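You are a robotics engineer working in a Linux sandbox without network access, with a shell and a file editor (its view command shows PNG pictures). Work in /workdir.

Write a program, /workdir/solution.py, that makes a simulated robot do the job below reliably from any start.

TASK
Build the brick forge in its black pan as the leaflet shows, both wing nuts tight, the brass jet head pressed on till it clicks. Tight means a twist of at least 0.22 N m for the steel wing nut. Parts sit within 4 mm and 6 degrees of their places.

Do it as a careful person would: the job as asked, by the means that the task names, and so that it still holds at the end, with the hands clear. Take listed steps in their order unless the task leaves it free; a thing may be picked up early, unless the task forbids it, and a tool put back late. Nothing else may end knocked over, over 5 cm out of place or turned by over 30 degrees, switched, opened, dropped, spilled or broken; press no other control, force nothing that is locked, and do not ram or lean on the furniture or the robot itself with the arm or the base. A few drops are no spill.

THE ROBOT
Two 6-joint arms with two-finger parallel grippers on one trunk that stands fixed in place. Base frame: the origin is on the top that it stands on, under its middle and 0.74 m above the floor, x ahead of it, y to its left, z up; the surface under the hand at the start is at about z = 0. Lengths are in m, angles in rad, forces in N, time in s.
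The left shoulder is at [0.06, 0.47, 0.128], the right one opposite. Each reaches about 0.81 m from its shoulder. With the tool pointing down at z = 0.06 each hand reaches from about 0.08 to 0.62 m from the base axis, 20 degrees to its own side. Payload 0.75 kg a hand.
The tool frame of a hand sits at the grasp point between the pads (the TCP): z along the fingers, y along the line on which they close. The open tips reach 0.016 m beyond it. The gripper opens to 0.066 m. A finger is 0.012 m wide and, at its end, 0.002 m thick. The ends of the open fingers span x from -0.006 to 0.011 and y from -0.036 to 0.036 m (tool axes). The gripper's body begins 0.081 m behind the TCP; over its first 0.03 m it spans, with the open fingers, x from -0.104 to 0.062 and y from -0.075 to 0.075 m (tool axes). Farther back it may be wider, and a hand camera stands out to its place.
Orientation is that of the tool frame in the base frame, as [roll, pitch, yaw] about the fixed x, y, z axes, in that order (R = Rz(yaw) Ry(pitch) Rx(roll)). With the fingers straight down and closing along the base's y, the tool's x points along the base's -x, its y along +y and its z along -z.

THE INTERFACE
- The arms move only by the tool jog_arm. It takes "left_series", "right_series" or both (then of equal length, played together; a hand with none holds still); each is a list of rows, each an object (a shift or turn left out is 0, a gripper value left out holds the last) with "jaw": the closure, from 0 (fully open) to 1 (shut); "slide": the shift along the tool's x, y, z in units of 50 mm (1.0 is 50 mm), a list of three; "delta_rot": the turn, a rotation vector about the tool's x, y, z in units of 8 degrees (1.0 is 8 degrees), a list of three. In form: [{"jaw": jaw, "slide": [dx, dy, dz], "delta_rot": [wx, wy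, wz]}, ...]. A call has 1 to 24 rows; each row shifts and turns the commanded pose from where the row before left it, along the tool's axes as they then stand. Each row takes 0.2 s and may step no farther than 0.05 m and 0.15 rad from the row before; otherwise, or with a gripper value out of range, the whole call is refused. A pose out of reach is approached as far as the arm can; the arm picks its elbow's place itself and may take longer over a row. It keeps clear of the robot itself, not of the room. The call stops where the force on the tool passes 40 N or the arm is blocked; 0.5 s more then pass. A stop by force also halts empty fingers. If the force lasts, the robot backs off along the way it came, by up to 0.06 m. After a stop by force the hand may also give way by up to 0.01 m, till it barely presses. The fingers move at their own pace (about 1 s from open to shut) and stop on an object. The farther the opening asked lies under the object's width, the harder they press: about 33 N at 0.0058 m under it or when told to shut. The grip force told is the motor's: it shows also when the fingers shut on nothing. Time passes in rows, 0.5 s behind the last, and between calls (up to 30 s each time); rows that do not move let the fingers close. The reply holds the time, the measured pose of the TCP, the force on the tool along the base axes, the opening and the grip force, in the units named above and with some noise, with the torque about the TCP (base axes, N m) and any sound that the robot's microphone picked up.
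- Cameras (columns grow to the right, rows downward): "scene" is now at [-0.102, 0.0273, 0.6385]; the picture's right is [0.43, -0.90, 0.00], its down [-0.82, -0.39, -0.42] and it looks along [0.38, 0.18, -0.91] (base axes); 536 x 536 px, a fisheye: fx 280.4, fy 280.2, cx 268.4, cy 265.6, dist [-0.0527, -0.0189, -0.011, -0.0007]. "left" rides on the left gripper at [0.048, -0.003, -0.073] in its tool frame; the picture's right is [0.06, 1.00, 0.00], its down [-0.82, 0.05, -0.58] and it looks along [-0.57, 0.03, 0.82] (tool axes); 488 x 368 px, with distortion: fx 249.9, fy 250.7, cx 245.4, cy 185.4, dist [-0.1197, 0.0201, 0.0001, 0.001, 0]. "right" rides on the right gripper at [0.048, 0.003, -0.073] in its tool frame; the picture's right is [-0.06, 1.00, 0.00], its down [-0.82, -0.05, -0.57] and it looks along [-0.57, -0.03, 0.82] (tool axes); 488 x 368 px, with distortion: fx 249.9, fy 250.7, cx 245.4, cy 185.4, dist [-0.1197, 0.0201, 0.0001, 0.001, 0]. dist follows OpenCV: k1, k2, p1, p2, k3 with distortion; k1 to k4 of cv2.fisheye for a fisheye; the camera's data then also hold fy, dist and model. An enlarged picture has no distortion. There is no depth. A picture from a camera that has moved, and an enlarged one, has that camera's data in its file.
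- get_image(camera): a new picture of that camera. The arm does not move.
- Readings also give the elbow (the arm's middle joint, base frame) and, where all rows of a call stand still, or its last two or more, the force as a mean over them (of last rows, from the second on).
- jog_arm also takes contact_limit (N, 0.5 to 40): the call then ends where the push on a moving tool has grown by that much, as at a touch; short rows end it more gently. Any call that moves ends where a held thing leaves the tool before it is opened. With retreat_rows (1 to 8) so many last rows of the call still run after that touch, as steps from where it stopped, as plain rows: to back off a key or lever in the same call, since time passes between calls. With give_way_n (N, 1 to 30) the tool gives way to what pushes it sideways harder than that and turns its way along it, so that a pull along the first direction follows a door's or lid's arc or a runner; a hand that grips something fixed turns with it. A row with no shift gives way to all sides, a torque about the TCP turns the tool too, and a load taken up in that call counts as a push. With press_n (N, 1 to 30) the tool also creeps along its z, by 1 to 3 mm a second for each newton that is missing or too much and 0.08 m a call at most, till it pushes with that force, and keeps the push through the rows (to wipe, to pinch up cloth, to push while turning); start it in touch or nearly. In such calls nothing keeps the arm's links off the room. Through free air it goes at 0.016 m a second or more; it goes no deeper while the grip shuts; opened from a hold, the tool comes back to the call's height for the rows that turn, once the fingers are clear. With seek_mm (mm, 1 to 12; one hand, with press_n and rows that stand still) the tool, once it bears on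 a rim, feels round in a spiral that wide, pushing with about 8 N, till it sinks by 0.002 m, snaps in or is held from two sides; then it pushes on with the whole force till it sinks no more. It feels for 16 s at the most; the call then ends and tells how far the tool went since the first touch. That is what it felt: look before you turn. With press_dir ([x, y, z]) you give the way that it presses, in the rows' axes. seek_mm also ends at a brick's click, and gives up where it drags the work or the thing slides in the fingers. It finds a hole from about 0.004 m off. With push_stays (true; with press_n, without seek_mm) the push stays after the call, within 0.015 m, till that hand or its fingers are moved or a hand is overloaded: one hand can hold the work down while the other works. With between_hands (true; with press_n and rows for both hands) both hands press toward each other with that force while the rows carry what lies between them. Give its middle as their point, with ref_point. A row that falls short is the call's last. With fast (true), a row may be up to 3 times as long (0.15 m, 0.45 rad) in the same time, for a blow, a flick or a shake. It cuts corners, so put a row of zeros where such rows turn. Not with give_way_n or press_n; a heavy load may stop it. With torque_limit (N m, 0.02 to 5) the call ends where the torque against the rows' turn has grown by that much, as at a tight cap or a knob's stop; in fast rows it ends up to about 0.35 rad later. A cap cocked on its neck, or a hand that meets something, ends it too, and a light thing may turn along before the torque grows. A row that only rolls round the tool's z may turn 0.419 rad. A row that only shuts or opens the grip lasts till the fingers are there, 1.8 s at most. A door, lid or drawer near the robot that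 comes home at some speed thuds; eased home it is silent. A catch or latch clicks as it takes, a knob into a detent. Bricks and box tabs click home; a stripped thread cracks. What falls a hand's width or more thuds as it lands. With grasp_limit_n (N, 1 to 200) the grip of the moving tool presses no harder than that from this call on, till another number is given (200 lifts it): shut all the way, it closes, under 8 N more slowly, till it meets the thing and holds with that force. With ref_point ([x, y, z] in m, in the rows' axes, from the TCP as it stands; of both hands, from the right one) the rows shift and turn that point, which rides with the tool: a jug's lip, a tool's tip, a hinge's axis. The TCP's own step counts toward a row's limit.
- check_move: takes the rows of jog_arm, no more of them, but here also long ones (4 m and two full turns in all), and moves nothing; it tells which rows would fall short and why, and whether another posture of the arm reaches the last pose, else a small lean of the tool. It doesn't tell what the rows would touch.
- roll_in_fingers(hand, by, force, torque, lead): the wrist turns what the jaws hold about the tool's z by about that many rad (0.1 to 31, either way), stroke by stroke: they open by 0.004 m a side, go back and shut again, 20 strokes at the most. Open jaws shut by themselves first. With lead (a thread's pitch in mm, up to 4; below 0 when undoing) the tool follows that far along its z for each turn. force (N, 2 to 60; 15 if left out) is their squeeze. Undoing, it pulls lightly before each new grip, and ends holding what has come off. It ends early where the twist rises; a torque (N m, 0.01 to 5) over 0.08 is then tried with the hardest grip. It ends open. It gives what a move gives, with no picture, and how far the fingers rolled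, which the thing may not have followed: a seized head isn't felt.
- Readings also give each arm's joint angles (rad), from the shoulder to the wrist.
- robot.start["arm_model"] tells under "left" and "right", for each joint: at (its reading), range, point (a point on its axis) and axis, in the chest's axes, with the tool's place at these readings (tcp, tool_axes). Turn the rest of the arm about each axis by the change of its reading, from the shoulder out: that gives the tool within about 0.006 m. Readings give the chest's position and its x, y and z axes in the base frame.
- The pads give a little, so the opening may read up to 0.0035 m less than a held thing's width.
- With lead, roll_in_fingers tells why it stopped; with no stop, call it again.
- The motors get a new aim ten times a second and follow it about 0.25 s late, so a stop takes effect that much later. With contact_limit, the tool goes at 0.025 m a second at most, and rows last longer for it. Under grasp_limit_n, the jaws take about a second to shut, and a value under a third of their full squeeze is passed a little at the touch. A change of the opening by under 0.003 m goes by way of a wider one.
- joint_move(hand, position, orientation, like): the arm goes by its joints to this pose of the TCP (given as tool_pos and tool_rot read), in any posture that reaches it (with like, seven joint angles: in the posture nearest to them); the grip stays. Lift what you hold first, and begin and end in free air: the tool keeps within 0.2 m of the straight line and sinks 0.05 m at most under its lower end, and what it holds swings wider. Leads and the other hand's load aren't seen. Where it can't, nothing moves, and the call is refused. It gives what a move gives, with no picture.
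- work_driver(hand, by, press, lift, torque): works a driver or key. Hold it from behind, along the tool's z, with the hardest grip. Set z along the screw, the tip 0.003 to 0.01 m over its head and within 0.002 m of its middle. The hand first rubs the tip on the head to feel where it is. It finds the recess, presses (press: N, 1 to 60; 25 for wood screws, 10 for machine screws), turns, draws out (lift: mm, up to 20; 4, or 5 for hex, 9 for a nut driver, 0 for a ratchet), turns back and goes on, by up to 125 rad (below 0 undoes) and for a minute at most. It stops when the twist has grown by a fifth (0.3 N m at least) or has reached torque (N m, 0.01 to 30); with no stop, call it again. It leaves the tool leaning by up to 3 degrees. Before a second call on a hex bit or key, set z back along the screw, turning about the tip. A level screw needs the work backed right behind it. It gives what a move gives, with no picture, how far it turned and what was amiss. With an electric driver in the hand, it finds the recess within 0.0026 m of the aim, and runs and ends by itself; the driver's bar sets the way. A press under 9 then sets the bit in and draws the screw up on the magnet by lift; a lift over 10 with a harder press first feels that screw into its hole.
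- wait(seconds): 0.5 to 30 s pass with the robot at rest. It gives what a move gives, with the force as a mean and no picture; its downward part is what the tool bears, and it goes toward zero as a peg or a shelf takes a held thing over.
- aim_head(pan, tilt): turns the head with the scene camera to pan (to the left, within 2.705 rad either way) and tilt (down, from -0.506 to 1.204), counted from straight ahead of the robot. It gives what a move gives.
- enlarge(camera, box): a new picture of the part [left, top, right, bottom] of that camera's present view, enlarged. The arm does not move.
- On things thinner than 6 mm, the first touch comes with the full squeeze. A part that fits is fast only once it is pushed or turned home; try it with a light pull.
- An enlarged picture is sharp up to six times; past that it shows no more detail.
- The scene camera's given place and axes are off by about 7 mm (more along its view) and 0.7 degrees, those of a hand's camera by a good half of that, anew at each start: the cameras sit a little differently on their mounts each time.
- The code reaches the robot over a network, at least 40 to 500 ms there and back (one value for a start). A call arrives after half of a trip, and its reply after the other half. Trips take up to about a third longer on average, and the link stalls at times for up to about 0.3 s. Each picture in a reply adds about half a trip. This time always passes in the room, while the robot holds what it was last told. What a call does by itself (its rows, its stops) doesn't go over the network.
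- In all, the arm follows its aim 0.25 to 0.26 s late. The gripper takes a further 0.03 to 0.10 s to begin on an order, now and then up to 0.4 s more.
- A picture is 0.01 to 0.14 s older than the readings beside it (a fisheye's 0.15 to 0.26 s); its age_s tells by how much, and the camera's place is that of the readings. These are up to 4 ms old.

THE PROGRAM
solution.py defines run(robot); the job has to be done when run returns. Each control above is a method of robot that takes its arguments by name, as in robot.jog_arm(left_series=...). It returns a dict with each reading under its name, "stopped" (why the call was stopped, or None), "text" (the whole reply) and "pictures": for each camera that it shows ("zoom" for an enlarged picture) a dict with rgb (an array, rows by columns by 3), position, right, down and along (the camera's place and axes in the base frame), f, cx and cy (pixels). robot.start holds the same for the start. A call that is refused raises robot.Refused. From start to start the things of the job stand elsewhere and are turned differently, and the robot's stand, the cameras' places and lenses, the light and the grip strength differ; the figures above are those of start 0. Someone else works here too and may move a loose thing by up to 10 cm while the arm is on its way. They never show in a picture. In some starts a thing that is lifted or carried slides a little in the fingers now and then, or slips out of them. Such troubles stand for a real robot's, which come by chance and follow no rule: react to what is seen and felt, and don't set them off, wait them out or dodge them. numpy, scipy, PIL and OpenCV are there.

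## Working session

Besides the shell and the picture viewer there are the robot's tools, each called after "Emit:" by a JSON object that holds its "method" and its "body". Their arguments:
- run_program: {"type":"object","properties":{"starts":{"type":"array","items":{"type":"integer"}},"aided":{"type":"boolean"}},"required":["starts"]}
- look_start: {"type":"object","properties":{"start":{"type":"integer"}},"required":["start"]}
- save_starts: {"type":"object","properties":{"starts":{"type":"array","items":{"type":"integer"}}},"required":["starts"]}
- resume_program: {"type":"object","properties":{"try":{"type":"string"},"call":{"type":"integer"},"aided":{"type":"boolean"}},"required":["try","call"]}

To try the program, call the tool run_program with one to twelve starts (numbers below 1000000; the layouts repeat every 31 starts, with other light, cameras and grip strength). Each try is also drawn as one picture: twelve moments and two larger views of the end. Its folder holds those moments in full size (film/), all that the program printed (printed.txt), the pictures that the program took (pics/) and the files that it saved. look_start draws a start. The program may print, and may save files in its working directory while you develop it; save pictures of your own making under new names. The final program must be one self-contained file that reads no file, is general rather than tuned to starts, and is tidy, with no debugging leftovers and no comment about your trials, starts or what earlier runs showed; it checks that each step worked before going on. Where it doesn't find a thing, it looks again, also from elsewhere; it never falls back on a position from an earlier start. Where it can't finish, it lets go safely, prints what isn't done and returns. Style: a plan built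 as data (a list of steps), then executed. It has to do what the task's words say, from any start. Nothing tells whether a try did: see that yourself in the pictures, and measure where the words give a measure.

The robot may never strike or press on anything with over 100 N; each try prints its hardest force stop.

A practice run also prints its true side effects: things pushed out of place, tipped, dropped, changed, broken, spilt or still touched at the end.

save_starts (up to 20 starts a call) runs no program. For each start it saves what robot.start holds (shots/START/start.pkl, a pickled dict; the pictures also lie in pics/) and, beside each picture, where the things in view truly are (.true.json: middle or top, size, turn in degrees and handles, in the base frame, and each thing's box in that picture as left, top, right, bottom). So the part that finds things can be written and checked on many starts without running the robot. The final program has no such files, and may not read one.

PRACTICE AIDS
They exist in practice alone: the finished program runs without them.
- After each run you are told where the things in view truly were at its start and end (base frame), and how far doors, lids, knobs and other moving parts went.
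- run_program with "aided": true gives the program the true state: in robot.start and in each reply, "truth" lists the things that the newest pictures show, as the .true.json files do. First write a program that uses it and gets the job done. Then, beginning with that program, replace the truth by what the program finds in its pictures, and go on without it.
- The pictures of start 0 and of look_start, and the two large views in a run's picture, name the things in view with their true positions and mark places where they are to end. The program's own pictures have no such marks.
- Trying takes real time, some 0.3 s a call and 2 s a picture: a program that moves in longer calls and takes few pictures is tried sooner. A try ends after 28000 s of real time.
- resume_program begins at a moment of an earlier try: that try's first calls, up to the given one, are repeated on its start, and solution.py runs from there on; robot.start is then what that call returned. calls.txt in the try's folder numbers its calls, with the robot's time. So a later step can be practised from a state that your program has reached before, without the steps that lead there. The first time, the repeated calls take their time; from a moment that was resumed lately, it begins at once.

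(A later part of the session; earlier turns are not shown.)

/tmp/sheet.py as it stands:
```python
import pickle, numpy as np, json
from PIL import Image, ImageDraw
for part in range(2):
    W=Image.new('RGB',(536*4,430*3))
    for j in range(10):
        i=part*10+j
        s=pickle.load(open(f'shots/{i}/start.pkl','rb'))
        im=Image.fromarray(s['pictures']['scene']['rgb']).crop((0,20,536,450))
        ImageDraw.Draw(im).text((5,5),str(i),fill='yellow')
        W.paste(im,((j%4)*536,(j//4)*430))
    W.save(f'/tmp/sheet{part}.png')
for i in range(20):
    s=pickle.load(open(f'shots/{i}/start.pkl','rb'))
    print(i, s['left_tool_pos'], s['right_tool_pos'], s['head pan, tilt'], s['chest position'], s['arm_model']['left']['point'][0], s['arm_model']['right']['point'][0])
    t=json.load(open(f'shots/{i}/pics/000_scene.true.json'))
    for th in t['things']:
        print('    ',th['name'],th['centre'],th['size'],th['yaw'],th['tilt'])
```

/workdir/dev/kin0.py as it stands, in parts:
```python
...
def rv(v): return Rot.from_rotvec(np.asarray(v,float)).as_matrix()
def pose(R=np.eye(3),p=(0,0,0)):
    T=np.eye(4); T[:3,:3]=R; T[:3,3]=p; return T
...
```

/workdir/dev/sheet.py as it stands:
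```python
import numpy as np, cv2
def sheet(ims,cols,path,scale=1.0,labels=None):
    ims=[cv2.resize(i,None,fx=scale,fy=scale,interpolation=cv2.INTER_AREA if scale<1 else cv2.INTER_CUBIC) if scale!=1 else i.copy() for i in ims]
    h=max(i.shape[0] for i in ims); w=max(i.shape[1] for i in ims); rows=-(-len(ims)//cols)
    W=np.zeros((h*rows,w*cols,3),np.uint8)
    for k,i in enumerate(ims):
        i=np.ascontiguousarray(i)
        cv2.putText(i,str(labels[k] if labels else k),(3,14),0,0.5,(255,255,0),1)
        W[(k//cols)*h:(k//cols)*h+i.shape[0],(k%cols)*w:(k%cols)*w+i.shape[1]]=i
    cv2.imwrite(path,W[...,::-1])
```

View /tmp/a.png

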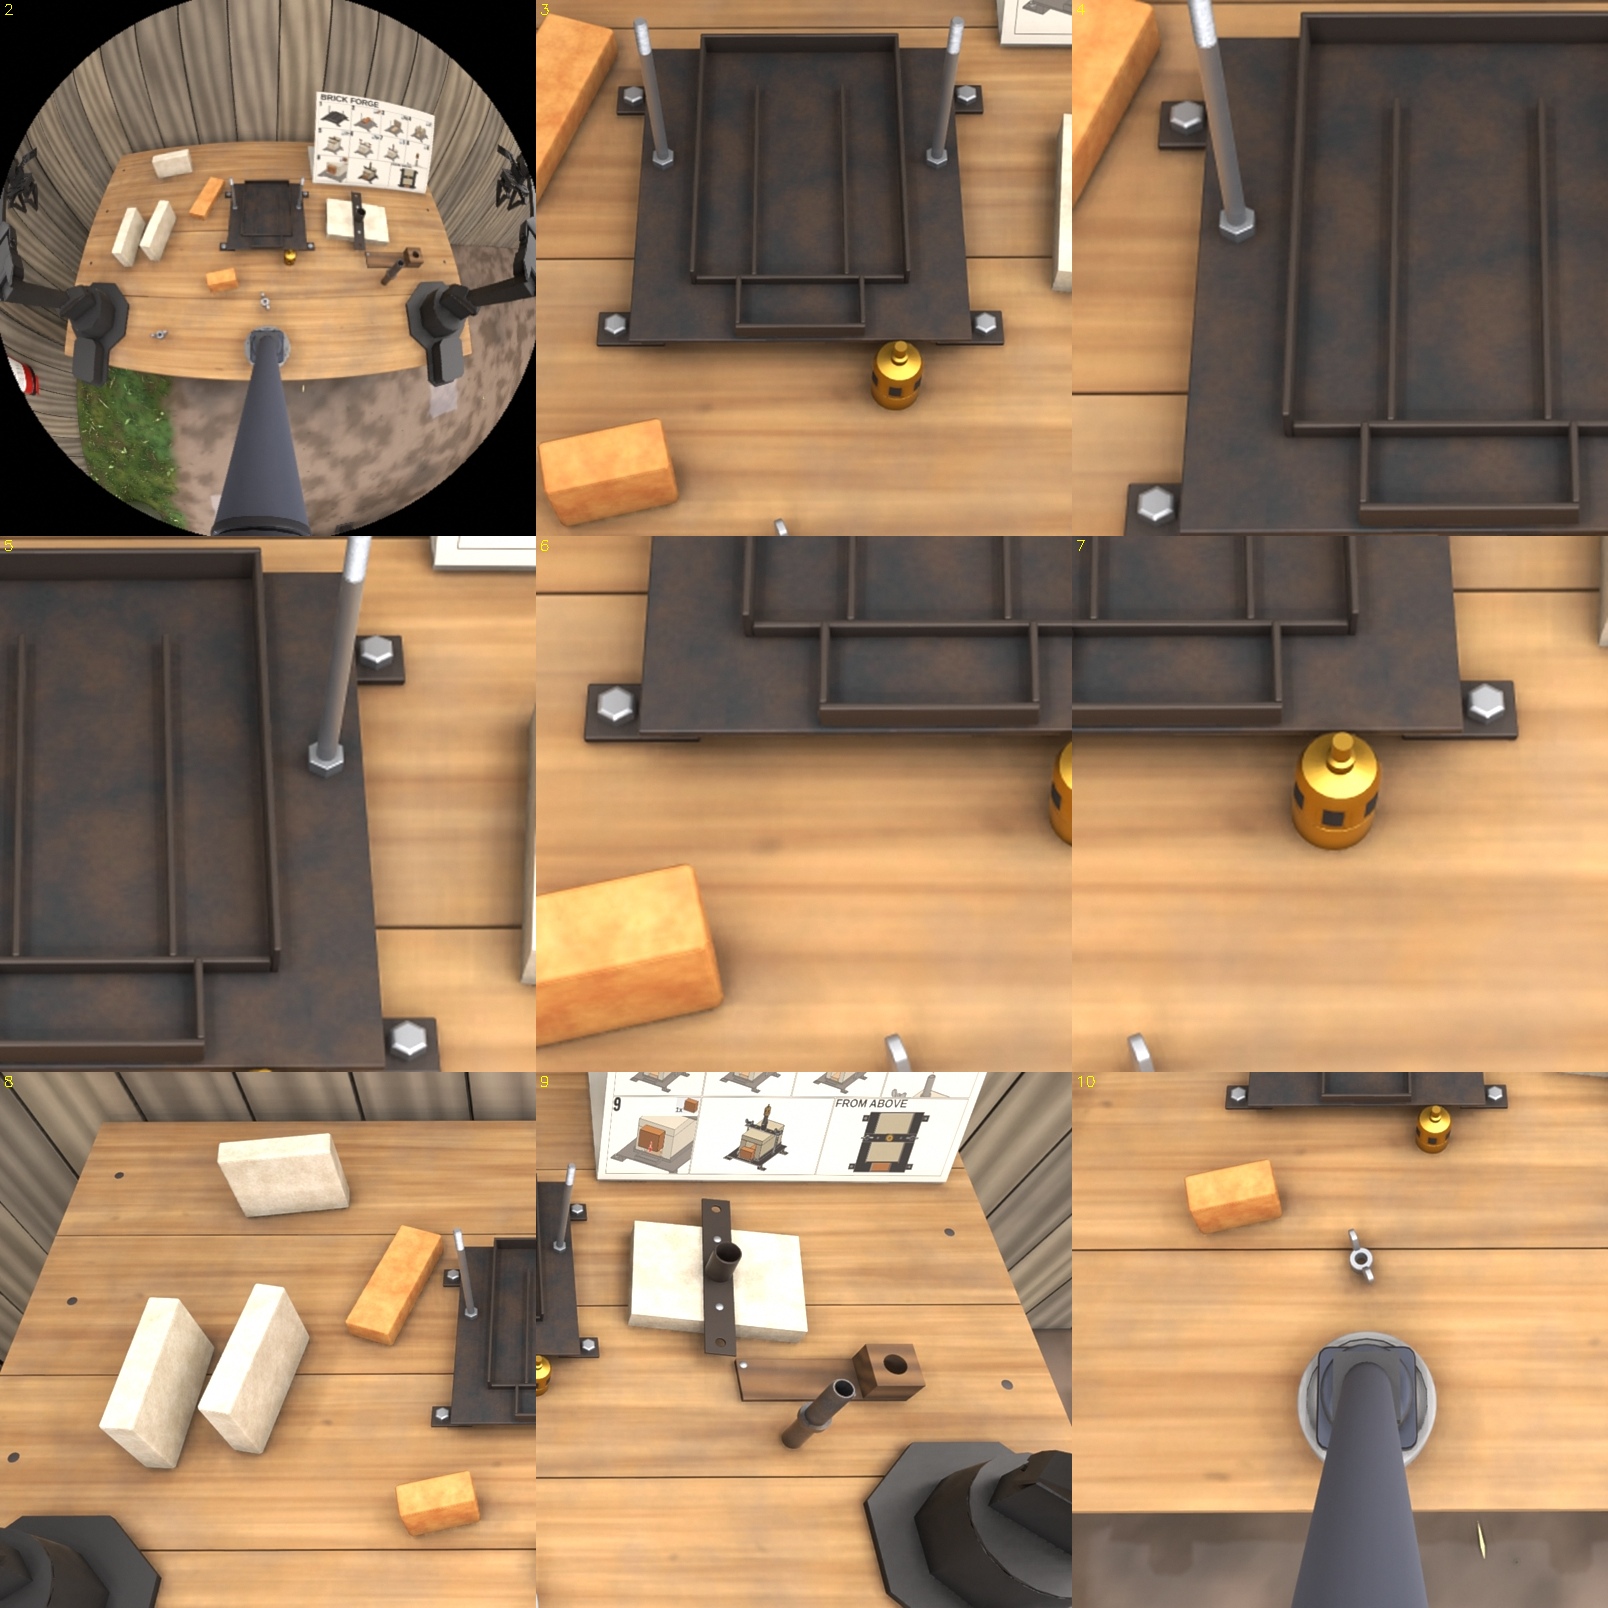

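View /tmp/b.png

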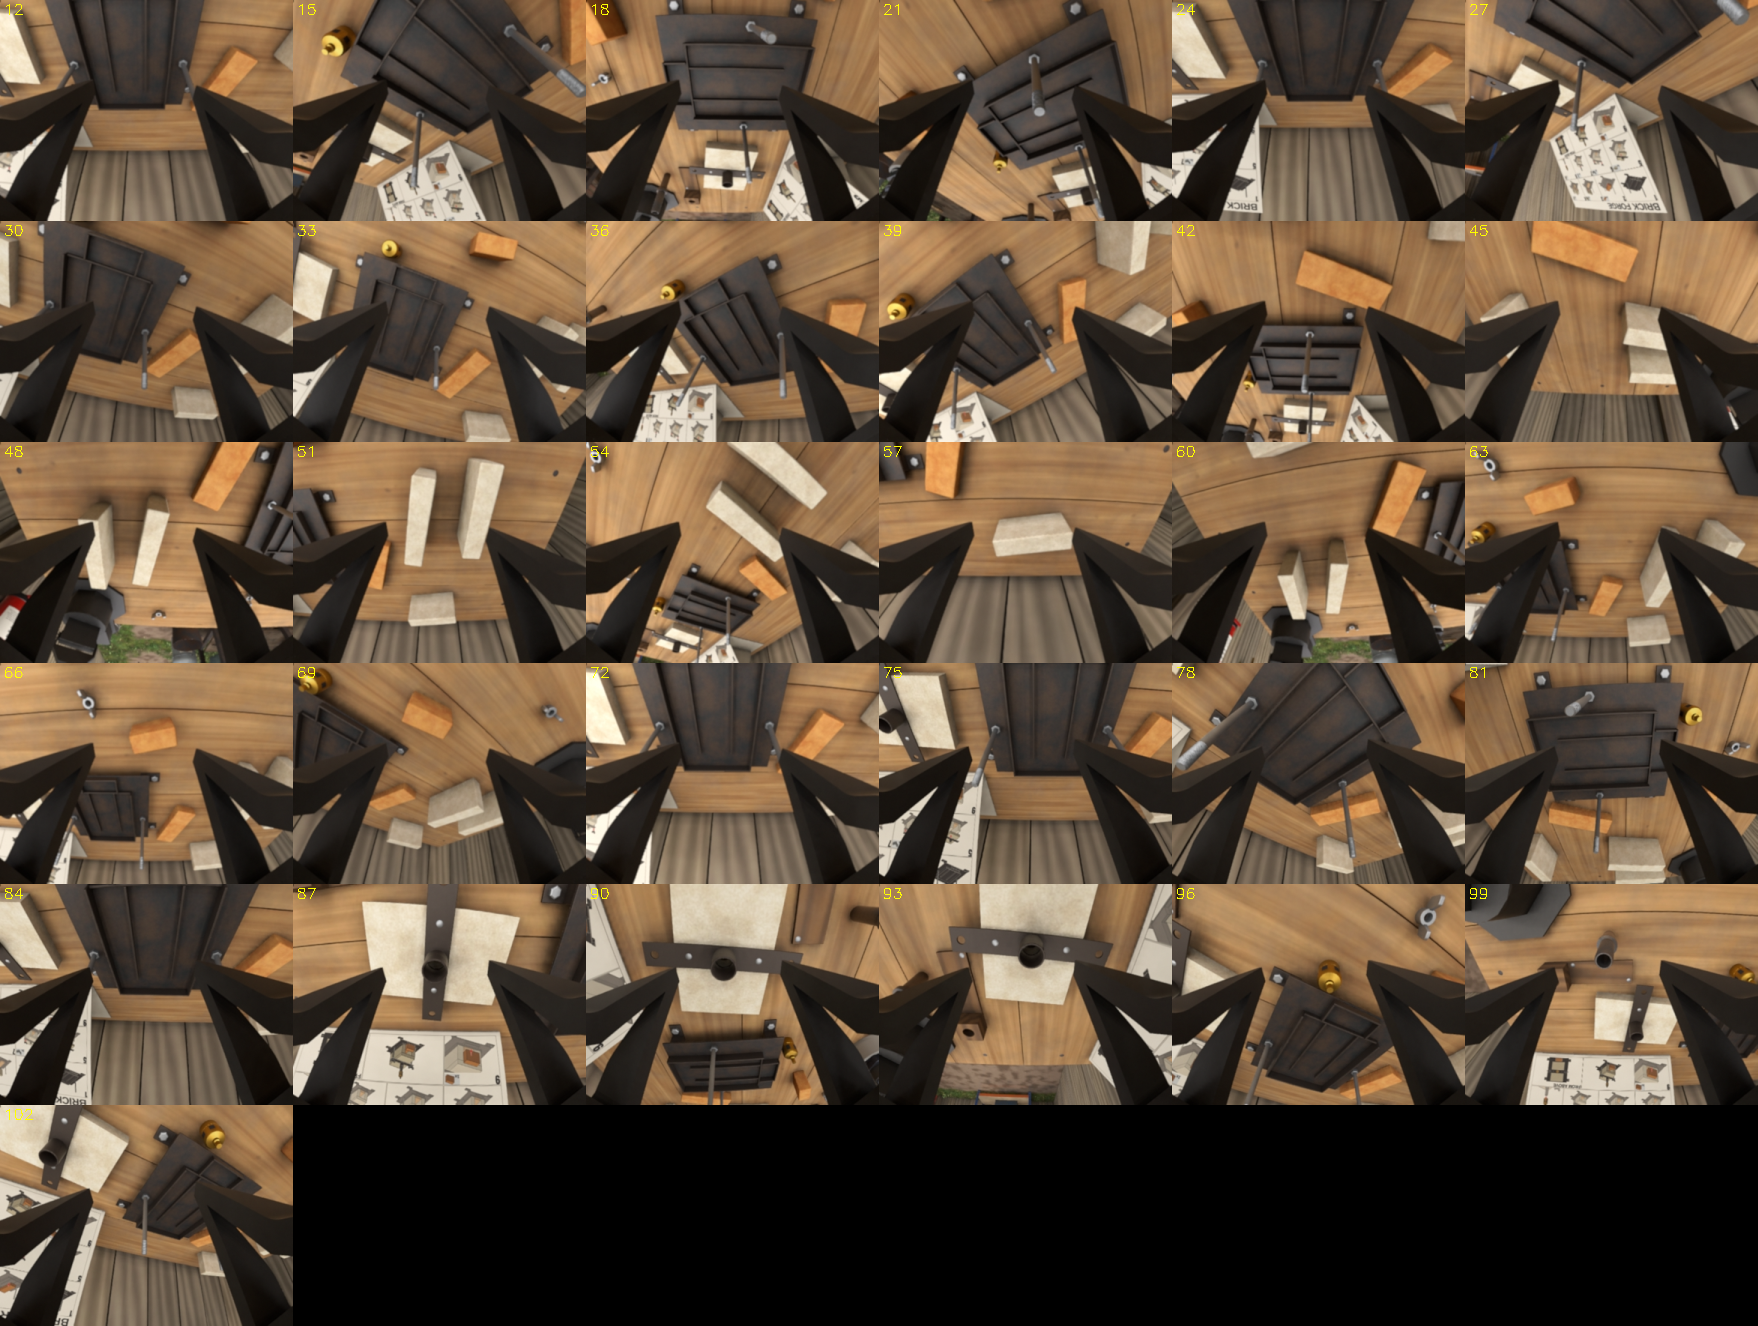

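```bash
cd /workdir; cat > dev/vis0.py <<'EOF'
import numpy as np, cv2
from scipy.spatial import ConvexHull
from scipy.spatial.transform import Rotation as Rot
from kin0 import rv, pose
def inv(T):
    return pose(T[:3,:3].T,-T[:3,:3].T@T[:3,3])
def app(T,P): return np.asarray(P)@T[:3,:3].T+T[:3,3]
COL=dict(wood=(190,135,80),orange=(228,140,62),white=(215,200,172),black=(56,49,46),steel=(150,148,150),brass=(190,135,25),iron=(78,60,50),robot=(28,26,24))
def feat(rgb):
    l=np.log(np.asarray(rgb,np.float32)+12)
    return np.stack([l.mean(-1),1.5*(l[...,0]-l[...,2]),2.0*(l[...,0]-l[...,1])],-1)
class Solid:
    def __init__(s,pts,col,w=1.0,name=''):
        pts=np.asarray(pts,float); h=ConvexHull(pts); s.col=col; s.w=w; s.name=name; s.pts=pts[h.vertices]
        eq=h.equations; s.planes=eq[np.unique(np.round(eq,5)+0.0,axis=0,return_index=True)[1]]
        E=[]
        for i,nb in enumerate(h.neighbors):
            for k,j in enumerate(nb):
                if j>i and eq[i,:3]@eq[j,:3]<0.9999:
                    a,b=np.delete(h.simplices[i],k); E.append([pts[a],pts[b],eq[i,:3],eq[j,:3]])
        s.edges=np.array(E); s.mid=(pts.max(0)+pts.min(0))/2; s.rad=np.linalg.norm(pts-s.mid,axis=1).max()
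    def hit(s,o,D):
        t=np.full(len(D),np.inf); c=s.mid-o
        k=np.flatnonzero(c@c-(D@c)**2<s.rad**2)
        if len(k):
            den=D[k]@s.planes[:,:3].T; den[den==0]=1e-12; tt=-(s.planes[:,:3]@o+s.planes[:,3])/den
            a=np.where(den<0,tt,0).max(1); b=np.where(den>0,tt,np.inf).min(1)
            t[k]=np.where((a<b)&(a>0),a,np.inf)
        return t
def box(x,y,z,col,w=1.0,name=''):
    return Solid([(a,b,c) for a in x for b in y for c in z],col,w,name)
def lathe(prof,col,at=(0,0),n=32,w=1.0,name='',ph=0):
    a=np.arange(n)*2*np.pi/n+ph
    return Solid([(at[0]+r*np.cos(t),at[1]+r*np.sin(t),z) for r,z in prof for t in a],col,w,name)
class Cam:
    def __init__(s,p,T=None):
        s.rgb=p['rgb']; s.f=p['f']; s.c=np.array([p['cx'],p['cy']])
        R=Rot.from_matrix(np.array([p['right'],p['down'],p['along']]).T).as_matrix(); s.T0=pose(R,p['position']); s.T=s.T0.copy() if T is None else T
        s.valid=None
        if 'dist' in p:
            K=np.array([[p['f'],0,p['cx']],[0,p['fy'],p['cy']],[0,0,1]]); s.f=p['f']*1.5; h,w=s.rgb.shape[:2]; W,H=int(w*1.62),int(h*1.6); s.c=np.array([W/2,H/2])
            K2=np.array([[s.f,0,s.c[0]],[0,s.f,s.c[1]],[0,0,1]])
            m=cv2.initUndistortRectifyMap(K,p['dist'],None,K2,(W,H),cv2.CV_32FC1)
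            s.rgb=cv2.remap(s.rgb,*m,cv2.INTER_CUBIC,borderMode=cv2.BORDER_REPLICATE)
        s.img=s.rgb.astype(np.float32); s.F=feat(s.rgb)
    def px(s,P):
        Q=app(inv(s.T),P); return Q[...,:2]/np.maximum(Q[...,2:],1e-3)*s.f+s.c
    def rays(s,uv):
        d=np.c_[(np.asarray(uv,float).reshape(-1,2)-s.c)/s.f]; d=np.c_[d,np.ones(len(d))]@s.T[:3,:3].T
        return d/np.linalg.norm(d,axis=1)[:,None]
    def onz(s,uv,z):
        d=s.rays(uv); return s.T[:3,3]+d*((z-s.T[2,3])/d[:,2])[:,None]
def cast(cam,D,scene):
    # scene: list of (T, solids); returns depth, solid
    o=cam.T[:3,3]; t=np.full(len(D),np.inf); who=np.full(len(D),None,object)
    for T,solids in scene:
        ob=app(inv(T),o); Db=D@T[:3,:3]
        for so in solids:
            h=so.hit(ob,Db); k=h<t; t[k]=h[k]; who[k]=so
    return t,who
def samples(cam,T,solids,scene,step=6,side=2.0):
    o=app(inv(T),cam.T[:3,3]); out=[]
    for si,so in enumerate(solids):
        if so.w<=0: continue
        a,b,n1,n2=so.edges.transpose(1,0,2); v=o-a; f1=(n1*v).sum(1)>0; f2=(n2*v).sum(1)>0
        keep=(f1^f2)|(f1&f2&((n1*n2).sum(1)<0.8))
        ei=np.flatnonzero(keep); a,b=a[keep],b[keep]
        L=np.linalg.norm(cam.px(app(T,a))-cam.px(app(T,b)),axis=1).clip(0,1500)
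        cum=np.r_[0,np.cumsum(L)]; u=np.arange(step/2,cum[-1],step); k=np.searchsorted(cum,u)-1; fr=(u-cum[k])/L[k]
        out.append(np.c_[a[k]+fr[:,None]*(b-a)[k],(b-a)[k]/np.linalg.norm(b-a,axis=1)[k,None],np.full(len(k),si),ei[k],fr])
    out=np.vstack(out); p=out[:,:3]; P=app(T,p); uv=cam.px(P); h,w=cam.rgb.shape[:2]
    ok=(uv[:,0]>6)&(uv[:,0]<w-7)&(uv[:,1]>6)&(uv[:,1]<h-7)&((P-cam.T[:3,3])@cam.T[:3,2]>0.02)
    out,p,P,uv=out[ok],p[ok],P[ok],uv[ok]
    tg=cam.px(app(T,p+1e-4*out[:,3:6]))-uv; tg/=np.linalg.norm(tg,axis=1)[:,None]+1e-12; n=tg[:,::-1]*[1,-1]
    N=len(p); d=np.linalg.norm(P-cam.T[:3,3],axis=1)
    t,who=cast(cam,cam.rays(np.vstack([uv,uv-side*n,uv+side*n])),scene)
    wa,wb=who[N:2*N],who[2*N:]
    ok=(t[:N]>d-5e-4)&np.array([a is not None and b is not None and a.w>=0 and b.w>=0 and (a is solids[int(i)] or b is solids[int(i)]) for a,b,i in zip(wa,wb,out[:,6])],bool)
    dc=np.array([feat(COL[b.col])-feat(COL[a.col]) for a,b in zip(wa[ok],wb[ok])]).reshape(-1,3)
    return dict(p=p[ok],uv=uv[ok],n=n[ok],dc=dc,si=out[ok,6].astype(int),ei=out[ok,7].astype(int),fr=out[ok,8],w=np.array([solids[int(i)].w for i in out[ok,6]]))
def profile(img,uv,n,R,st=0.5):
    s=np.arange(-R,R+1e-6,st); tg=n[:,::-1]*[-1,1]; acc=0
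    for k in (-2,0,2):
        m=(uv[:,None]+k*tg[:,None]+s[None,:,None]*n[:,None]).astype(np.float32)
        acc=acc+cv2.remap(img,m[...,0],m[...,1],cv2.INTER_LINEAR,borderMode=cv2.BORDER_REPLICATE)
    return acc/3
def match(cam,S,R,sig=None):
    if len(S['p'])==0: S['off']=S['q']=np.zeros(0); return S
    pr=profile(cam.img,S['uv'],S['n'],R+2); F=feat(pr)
    g=F[:,8:]-F[:,:-8]; s=np.arange(-R,R+1e-6,0.5)
    m=np.linalg.norm(S['dc'],axis=1); u=S['dc']/np.maximum(m,1e-6)[:,None]
    sc=np.where(m[:,None]>0,np.einsum('nkc,nc->nk',g,u),np.linalg.norm(g,axis=2))
    sig=sig or R*0.7
    k=np.argmax(sc*np.exp(-0.5*(s/sig)**2),1); N=np.arange(len(k)); q=sc[N,k]
    # sub-pixel: gradient of picture values along the colour step
    a=pr[N,k+8]-pr[N,k]; a/=np.linalg.norm(a,axis=1)[:,None]+1e-6
    gl=np.einsum('nkc,nc->nk',pr[:,4:]-pr[:,:-4],a)[:,2:-2]
    win=np.abs(np.arange(len(s))[None]-k[:,None])<=4
    k2=np.argmax(np.where(win,gl,-1e9),1).clip(1,len(s)-2); y0,y1,y2=gl[N,k2-1],gl[N,k2],gl[N,k2+1]
    pk=(y1>=y0)&(y1>=y2)
    S['off']=s[k2]+0.25*np.where(pk,(y0-y2)/np.minimum(y0-2*y1+y2,-1e-6),0); S['q']=np.where(pk,np.clip((q-0.04)/0.2,0,1),0)
    return S
def jac(cam,P,n):
    # d(pixel along n)/d(world twist [v,w] of the point, about the origin)
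    R=cam.T[:3,:3]; Q=(P-cam.T[:3,3])@R
    g=np.c_[n,-(n*Q[:,:2]).sum(1)/Q[:,2]]*(cam.f/Q[:,2])[:,None]; g=g@R.T
    return np.c_[g,np.cross(P,g)]
def twist(x): return pose(rv(x[3:]),x[:3])
def overlay(cam,scene,sc=2,which=None,step=4):
    im=cv2.resize(cam.rgb,None,fx=sc,fy=sc,interpolation=cv2.INTER_CUBIC)
    for T,so in (which or scene):
        if not any(s.w>0 for s in so): continue
        S=samples(cam,T,so,scene,step=step,side=1.0)
        for u in S['uv']:
            x,y=np.round((u+0.5)*sc-0.5).astype(int); im[y:y+1+(sc>2),x:x+1+(sc>2)]=(0,255,255)
    return im
TABLE=[box((-0.15,0.72),(-0.62,0.62),(-0.03,0),'wood',0)]
EOF
python3 - <<'EOF'
import sys; sys.path.insert(0,'dev')
from vis0 import *
from sheet import *
import pickle
log=pickle.load(open('runs/005_start0/log.pkl','rb'))
truth=log[0]['r']['truth']
B=[]
for t in truth[:5]:
    sx,sy,sz=t['size']
    B.append([pose(rv([0,0,np.radians(t['yaw'])]),[*t['centre'][:2],0]),[box((-sx/2,sx/2),(-sy/2,sy/2),(0,sz),'orange' if 'orange' in t['name'] else 'white')]])
sc=B+[[np.eye(4),TABLE]]
cams=[Cam(log[i]['r']['pictures']['zoom']) for i in (8,10,3)]
for R in (14,8,4,3,3):
    H=np.zeros((6,6)); b=np.zeros(6); rs=[]
    for c in cams:
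        for T,so in B:
            S=match(c,samples(c,T,so,sc),R); Jm=-jac(c,app(T,S['p']),S['n']); w=S['q']/(1+(S['off']/(R/3))**2)
            H+=Jm.T@(w[:,None]*Jm); b+=Jm.T@(w*S['off']); rs+=list(S['off'][S['q']>.5])
    x=np.linalg.solve(H+np.diag([1/.007**2]*3+[1/.012**2]*3),b)
    for c in cams: c.T=twist(x)@c.T
    print(R,np.median(np.abs(rs)),(cams[0].T[:3,3]-cams[0].T0[:3,3])*1e3,np.degrees(Rot.from_matrix(cams[0].T[:3,:3]@cams[0].T0[:3,:3].T).as_rotvec()))
pickle.dump(cams[0].T,open('/tmp/sceneT.pkl','wb'))
c=cams[2]
for z in (0,0.01,0.02):
  print(z,np.round(c.onz([(94,340),(434,340),(417,49),(113,49)],z)*1e3,1).tolist())
sheet([overlay(cams[0],sc),cv2.resize(Cam(log[18]['r']['pictures']['left']).rgb,None,fx=1.4,fy=1.4,interpolation=cv2.INTER_CUBIC)],2,'/tmp/a.png')
EOF
```

```text
14 5.359336830675602 [ 6.77979242 12.12942652 10.10134455] [-1.23807377  0.84072702  0.1669241 ]
8 2.4292417392134666 [ 6.65120431 15.05139511 13.47340384] [-1.53163267  1.00215666  0.14505967]
4 1.725216805934906 [ 6.03981723 15.67834191 14.11591417] [-1.6005847   0.99449921  0.12799026]
3 1.12289696931839 [ 5.67429642 16.52630234 15.10648363] [-1.68778098  1.00536841  0.10763534]
3 1.1193491965532303 [ 5.4849363  17.25628441 16.09995739] [-1.75873042  1.03298688  0.0854423 ]
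0 [[277.1, 109.3, 0.0], [281.3, -107.4, 0.0], [524.5, -109.3, 0.0], [517.7, 111.7, 0.0]]
0.01 [[271.5, 107.9, 10.0], [275.7, -105.6, 10.0], [515.1, -107.4, 10.0], [508.5, 110.3, 10.0]]
0.02 [[266.0, 106.5, 20.0], [270.0, -103.7, 20.0], [505.8, -105.5, 20.0], [499.3, 108.9, 20.0]]
```

View /tmp/a.png

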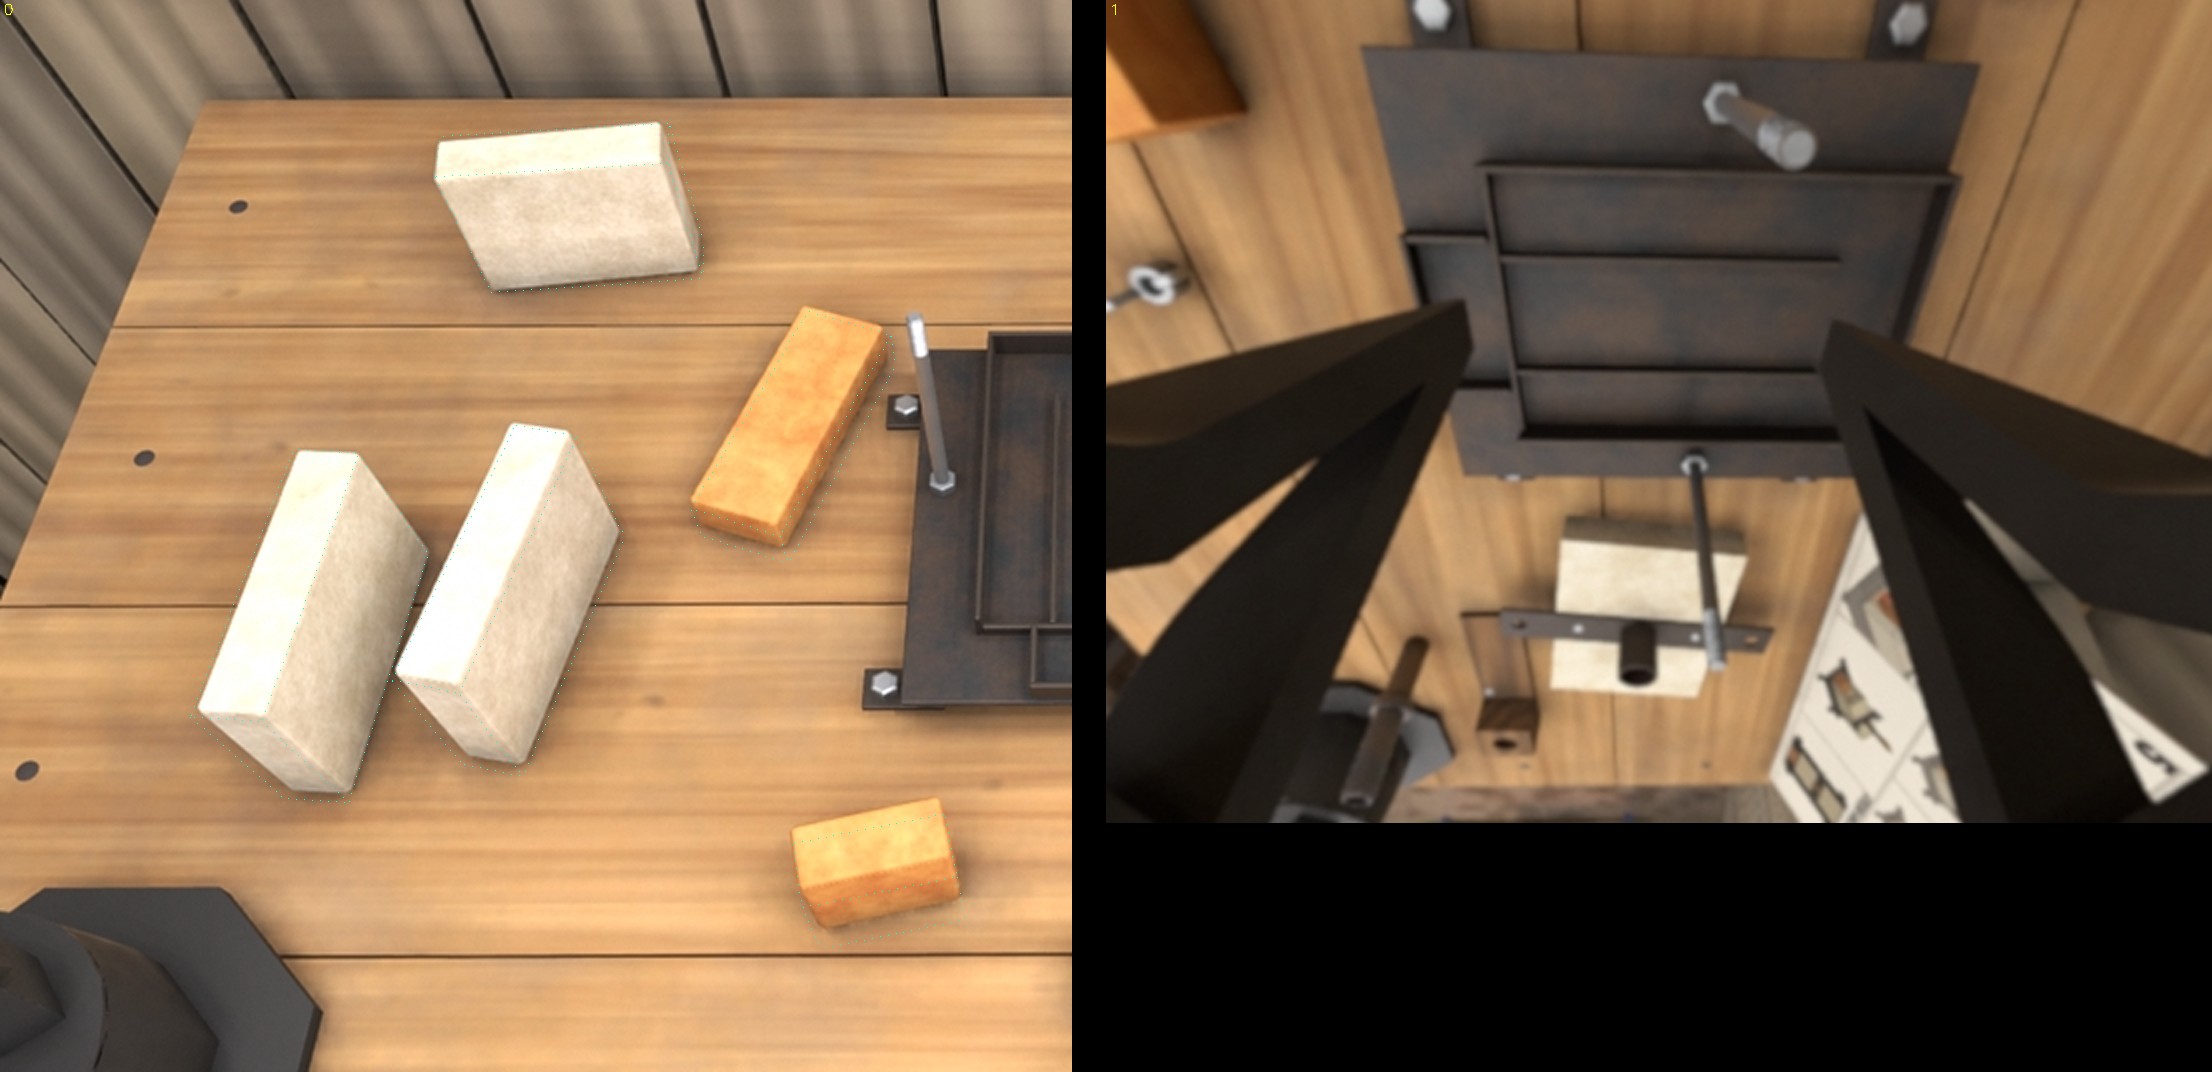

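```bash
cd /workdir; python3 - <<'EOF'
import sys; sys.path.insert(0,'dev')
from vis0 import *
from sheet import *
import pickle
from scipy.optimize import least_squares
log=pickle.load(open('runs/005_start0/log.pkl','rb'))
truth=log[0]['r']['truth']
c=Cam(log[8]['r']['pictures']['zoom'])
obs={1:[(438,143),(659,122),(662,161),(435,181)],2:[(510,423),(567,430),(459,684),(396,672)],3:[(298,451),(357,453),(266,715),(199,707)],0:[(803,306),(882,326),(777,528),(692,498)],4:[(790,830),(938,798),(950,853),(804,887)]}
P=[];U=[]
for k,us in obs.items():
    t=truth[k]; sx,sy,sz=t['size']; T=pose(rv([0,0,np.radians(t['yaw'])]),[*t['centre'][:2],0])
    C=app(T,np.array([(a*sx/2,b*sy/2,sz) for a in(-1,1) for b in (-1,1)])); uv=c.px(C)
    for u in us:
        u=(np.array(u)+.5)/2-.5; j=np.argmin(np.linalg.norm(uv-u,axis=1)); P.append(C[j]);U.append(u)
P=np.array(P);U=np.array(U)
print(np.round(c.px(P)-U,1).tolist())
def f(x):
    c.T=c.T0@twist(x); return (c.px(P)-U).ravel()
r=least_squares(f,np.zeros(6)); print(r.x[:3]*1e3,np.degrees(r.x[3:])); print(np.round(f(r.x).reshape(-1,2),1).tolist())
pickle.dump(c.T,open('/tmp/sceneT.pkl','wb'))
c3=Cam(log[3]['r']['pictures']['zoom'],c.T)
for z in (0,0.01,0.02):
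  print(z,np.round(c3.onz([(94,340),(434,340),(417,49),(113,49)],z)*1e3,1).tolist())
zs=[(i,l['r']['pictures']['zoom']['rgb']) for i,l in enumerate(log) if i in (16,19,22,31,79,82,88,91,97,100,103,67)]
sheet([z for i,z in zs],3,'/tmp/a.png',1.2,labels=[i for i,z in zs])
EOF
```

```text
[[1.6, 5.3], [4.2, 6.5], [2.2, 6.5], [0.5, 6.2], [1.5, 5.8], [3.4, 7.2], [-2.6, 8.5], [-4.4, 8.6], [-2.2, 6.0], [0.3, 6.4], [-3.6, 8.6], [-5.5, 10.9], [2.7, 6.4], [4.6, 7.3], [1.3, 7.0], [-0.5, 9.1], [-0.2, 8.7], [2.6, 9.0], [2.7, 13.1], [-2.7, 12.5]]
[ -1.72684471   0.49272499 -16.87650819] [-0.81230041  0.47886505  0.21006274]
[[-0.5, -0.8], [1.1, 0.4], [-0.7, 0.4], [-1.2, 0.1], [1.5, -0.9], [3.1, 0.3], [0.1, -0.2], [-1.3, 0.2], [-0.7, -0.6], [1.5, -0.4], [1.0, -0.1], [-0.4, 2.4], [-0.6, -0.5], [0.9, 0.4], [-0.6, -0.9], [-1.9, 1.4], [-0.3, -2.1], [0.6, -1.8], [0.9, 1.5], [-2.5, 0.8]]
0 [[268.5, 107.3, 0.0], [267.7, -109.4, 0.0], [510.7, -113.6, 0.0], [511.0, 107.7, 0.0]]
0.01 [[262.8, 105.6, 10.0], [262.1, -107.7, 10.0], [501.4, -111.8, 10.0], [501.6, 106.1, 10.0]]
0.02 [[257.2, 104.0, 20.0], [256.5, -106.0, 20.0], [492.0, -110.0, 20.0], [492.3, 104.5, 20.0]]
```

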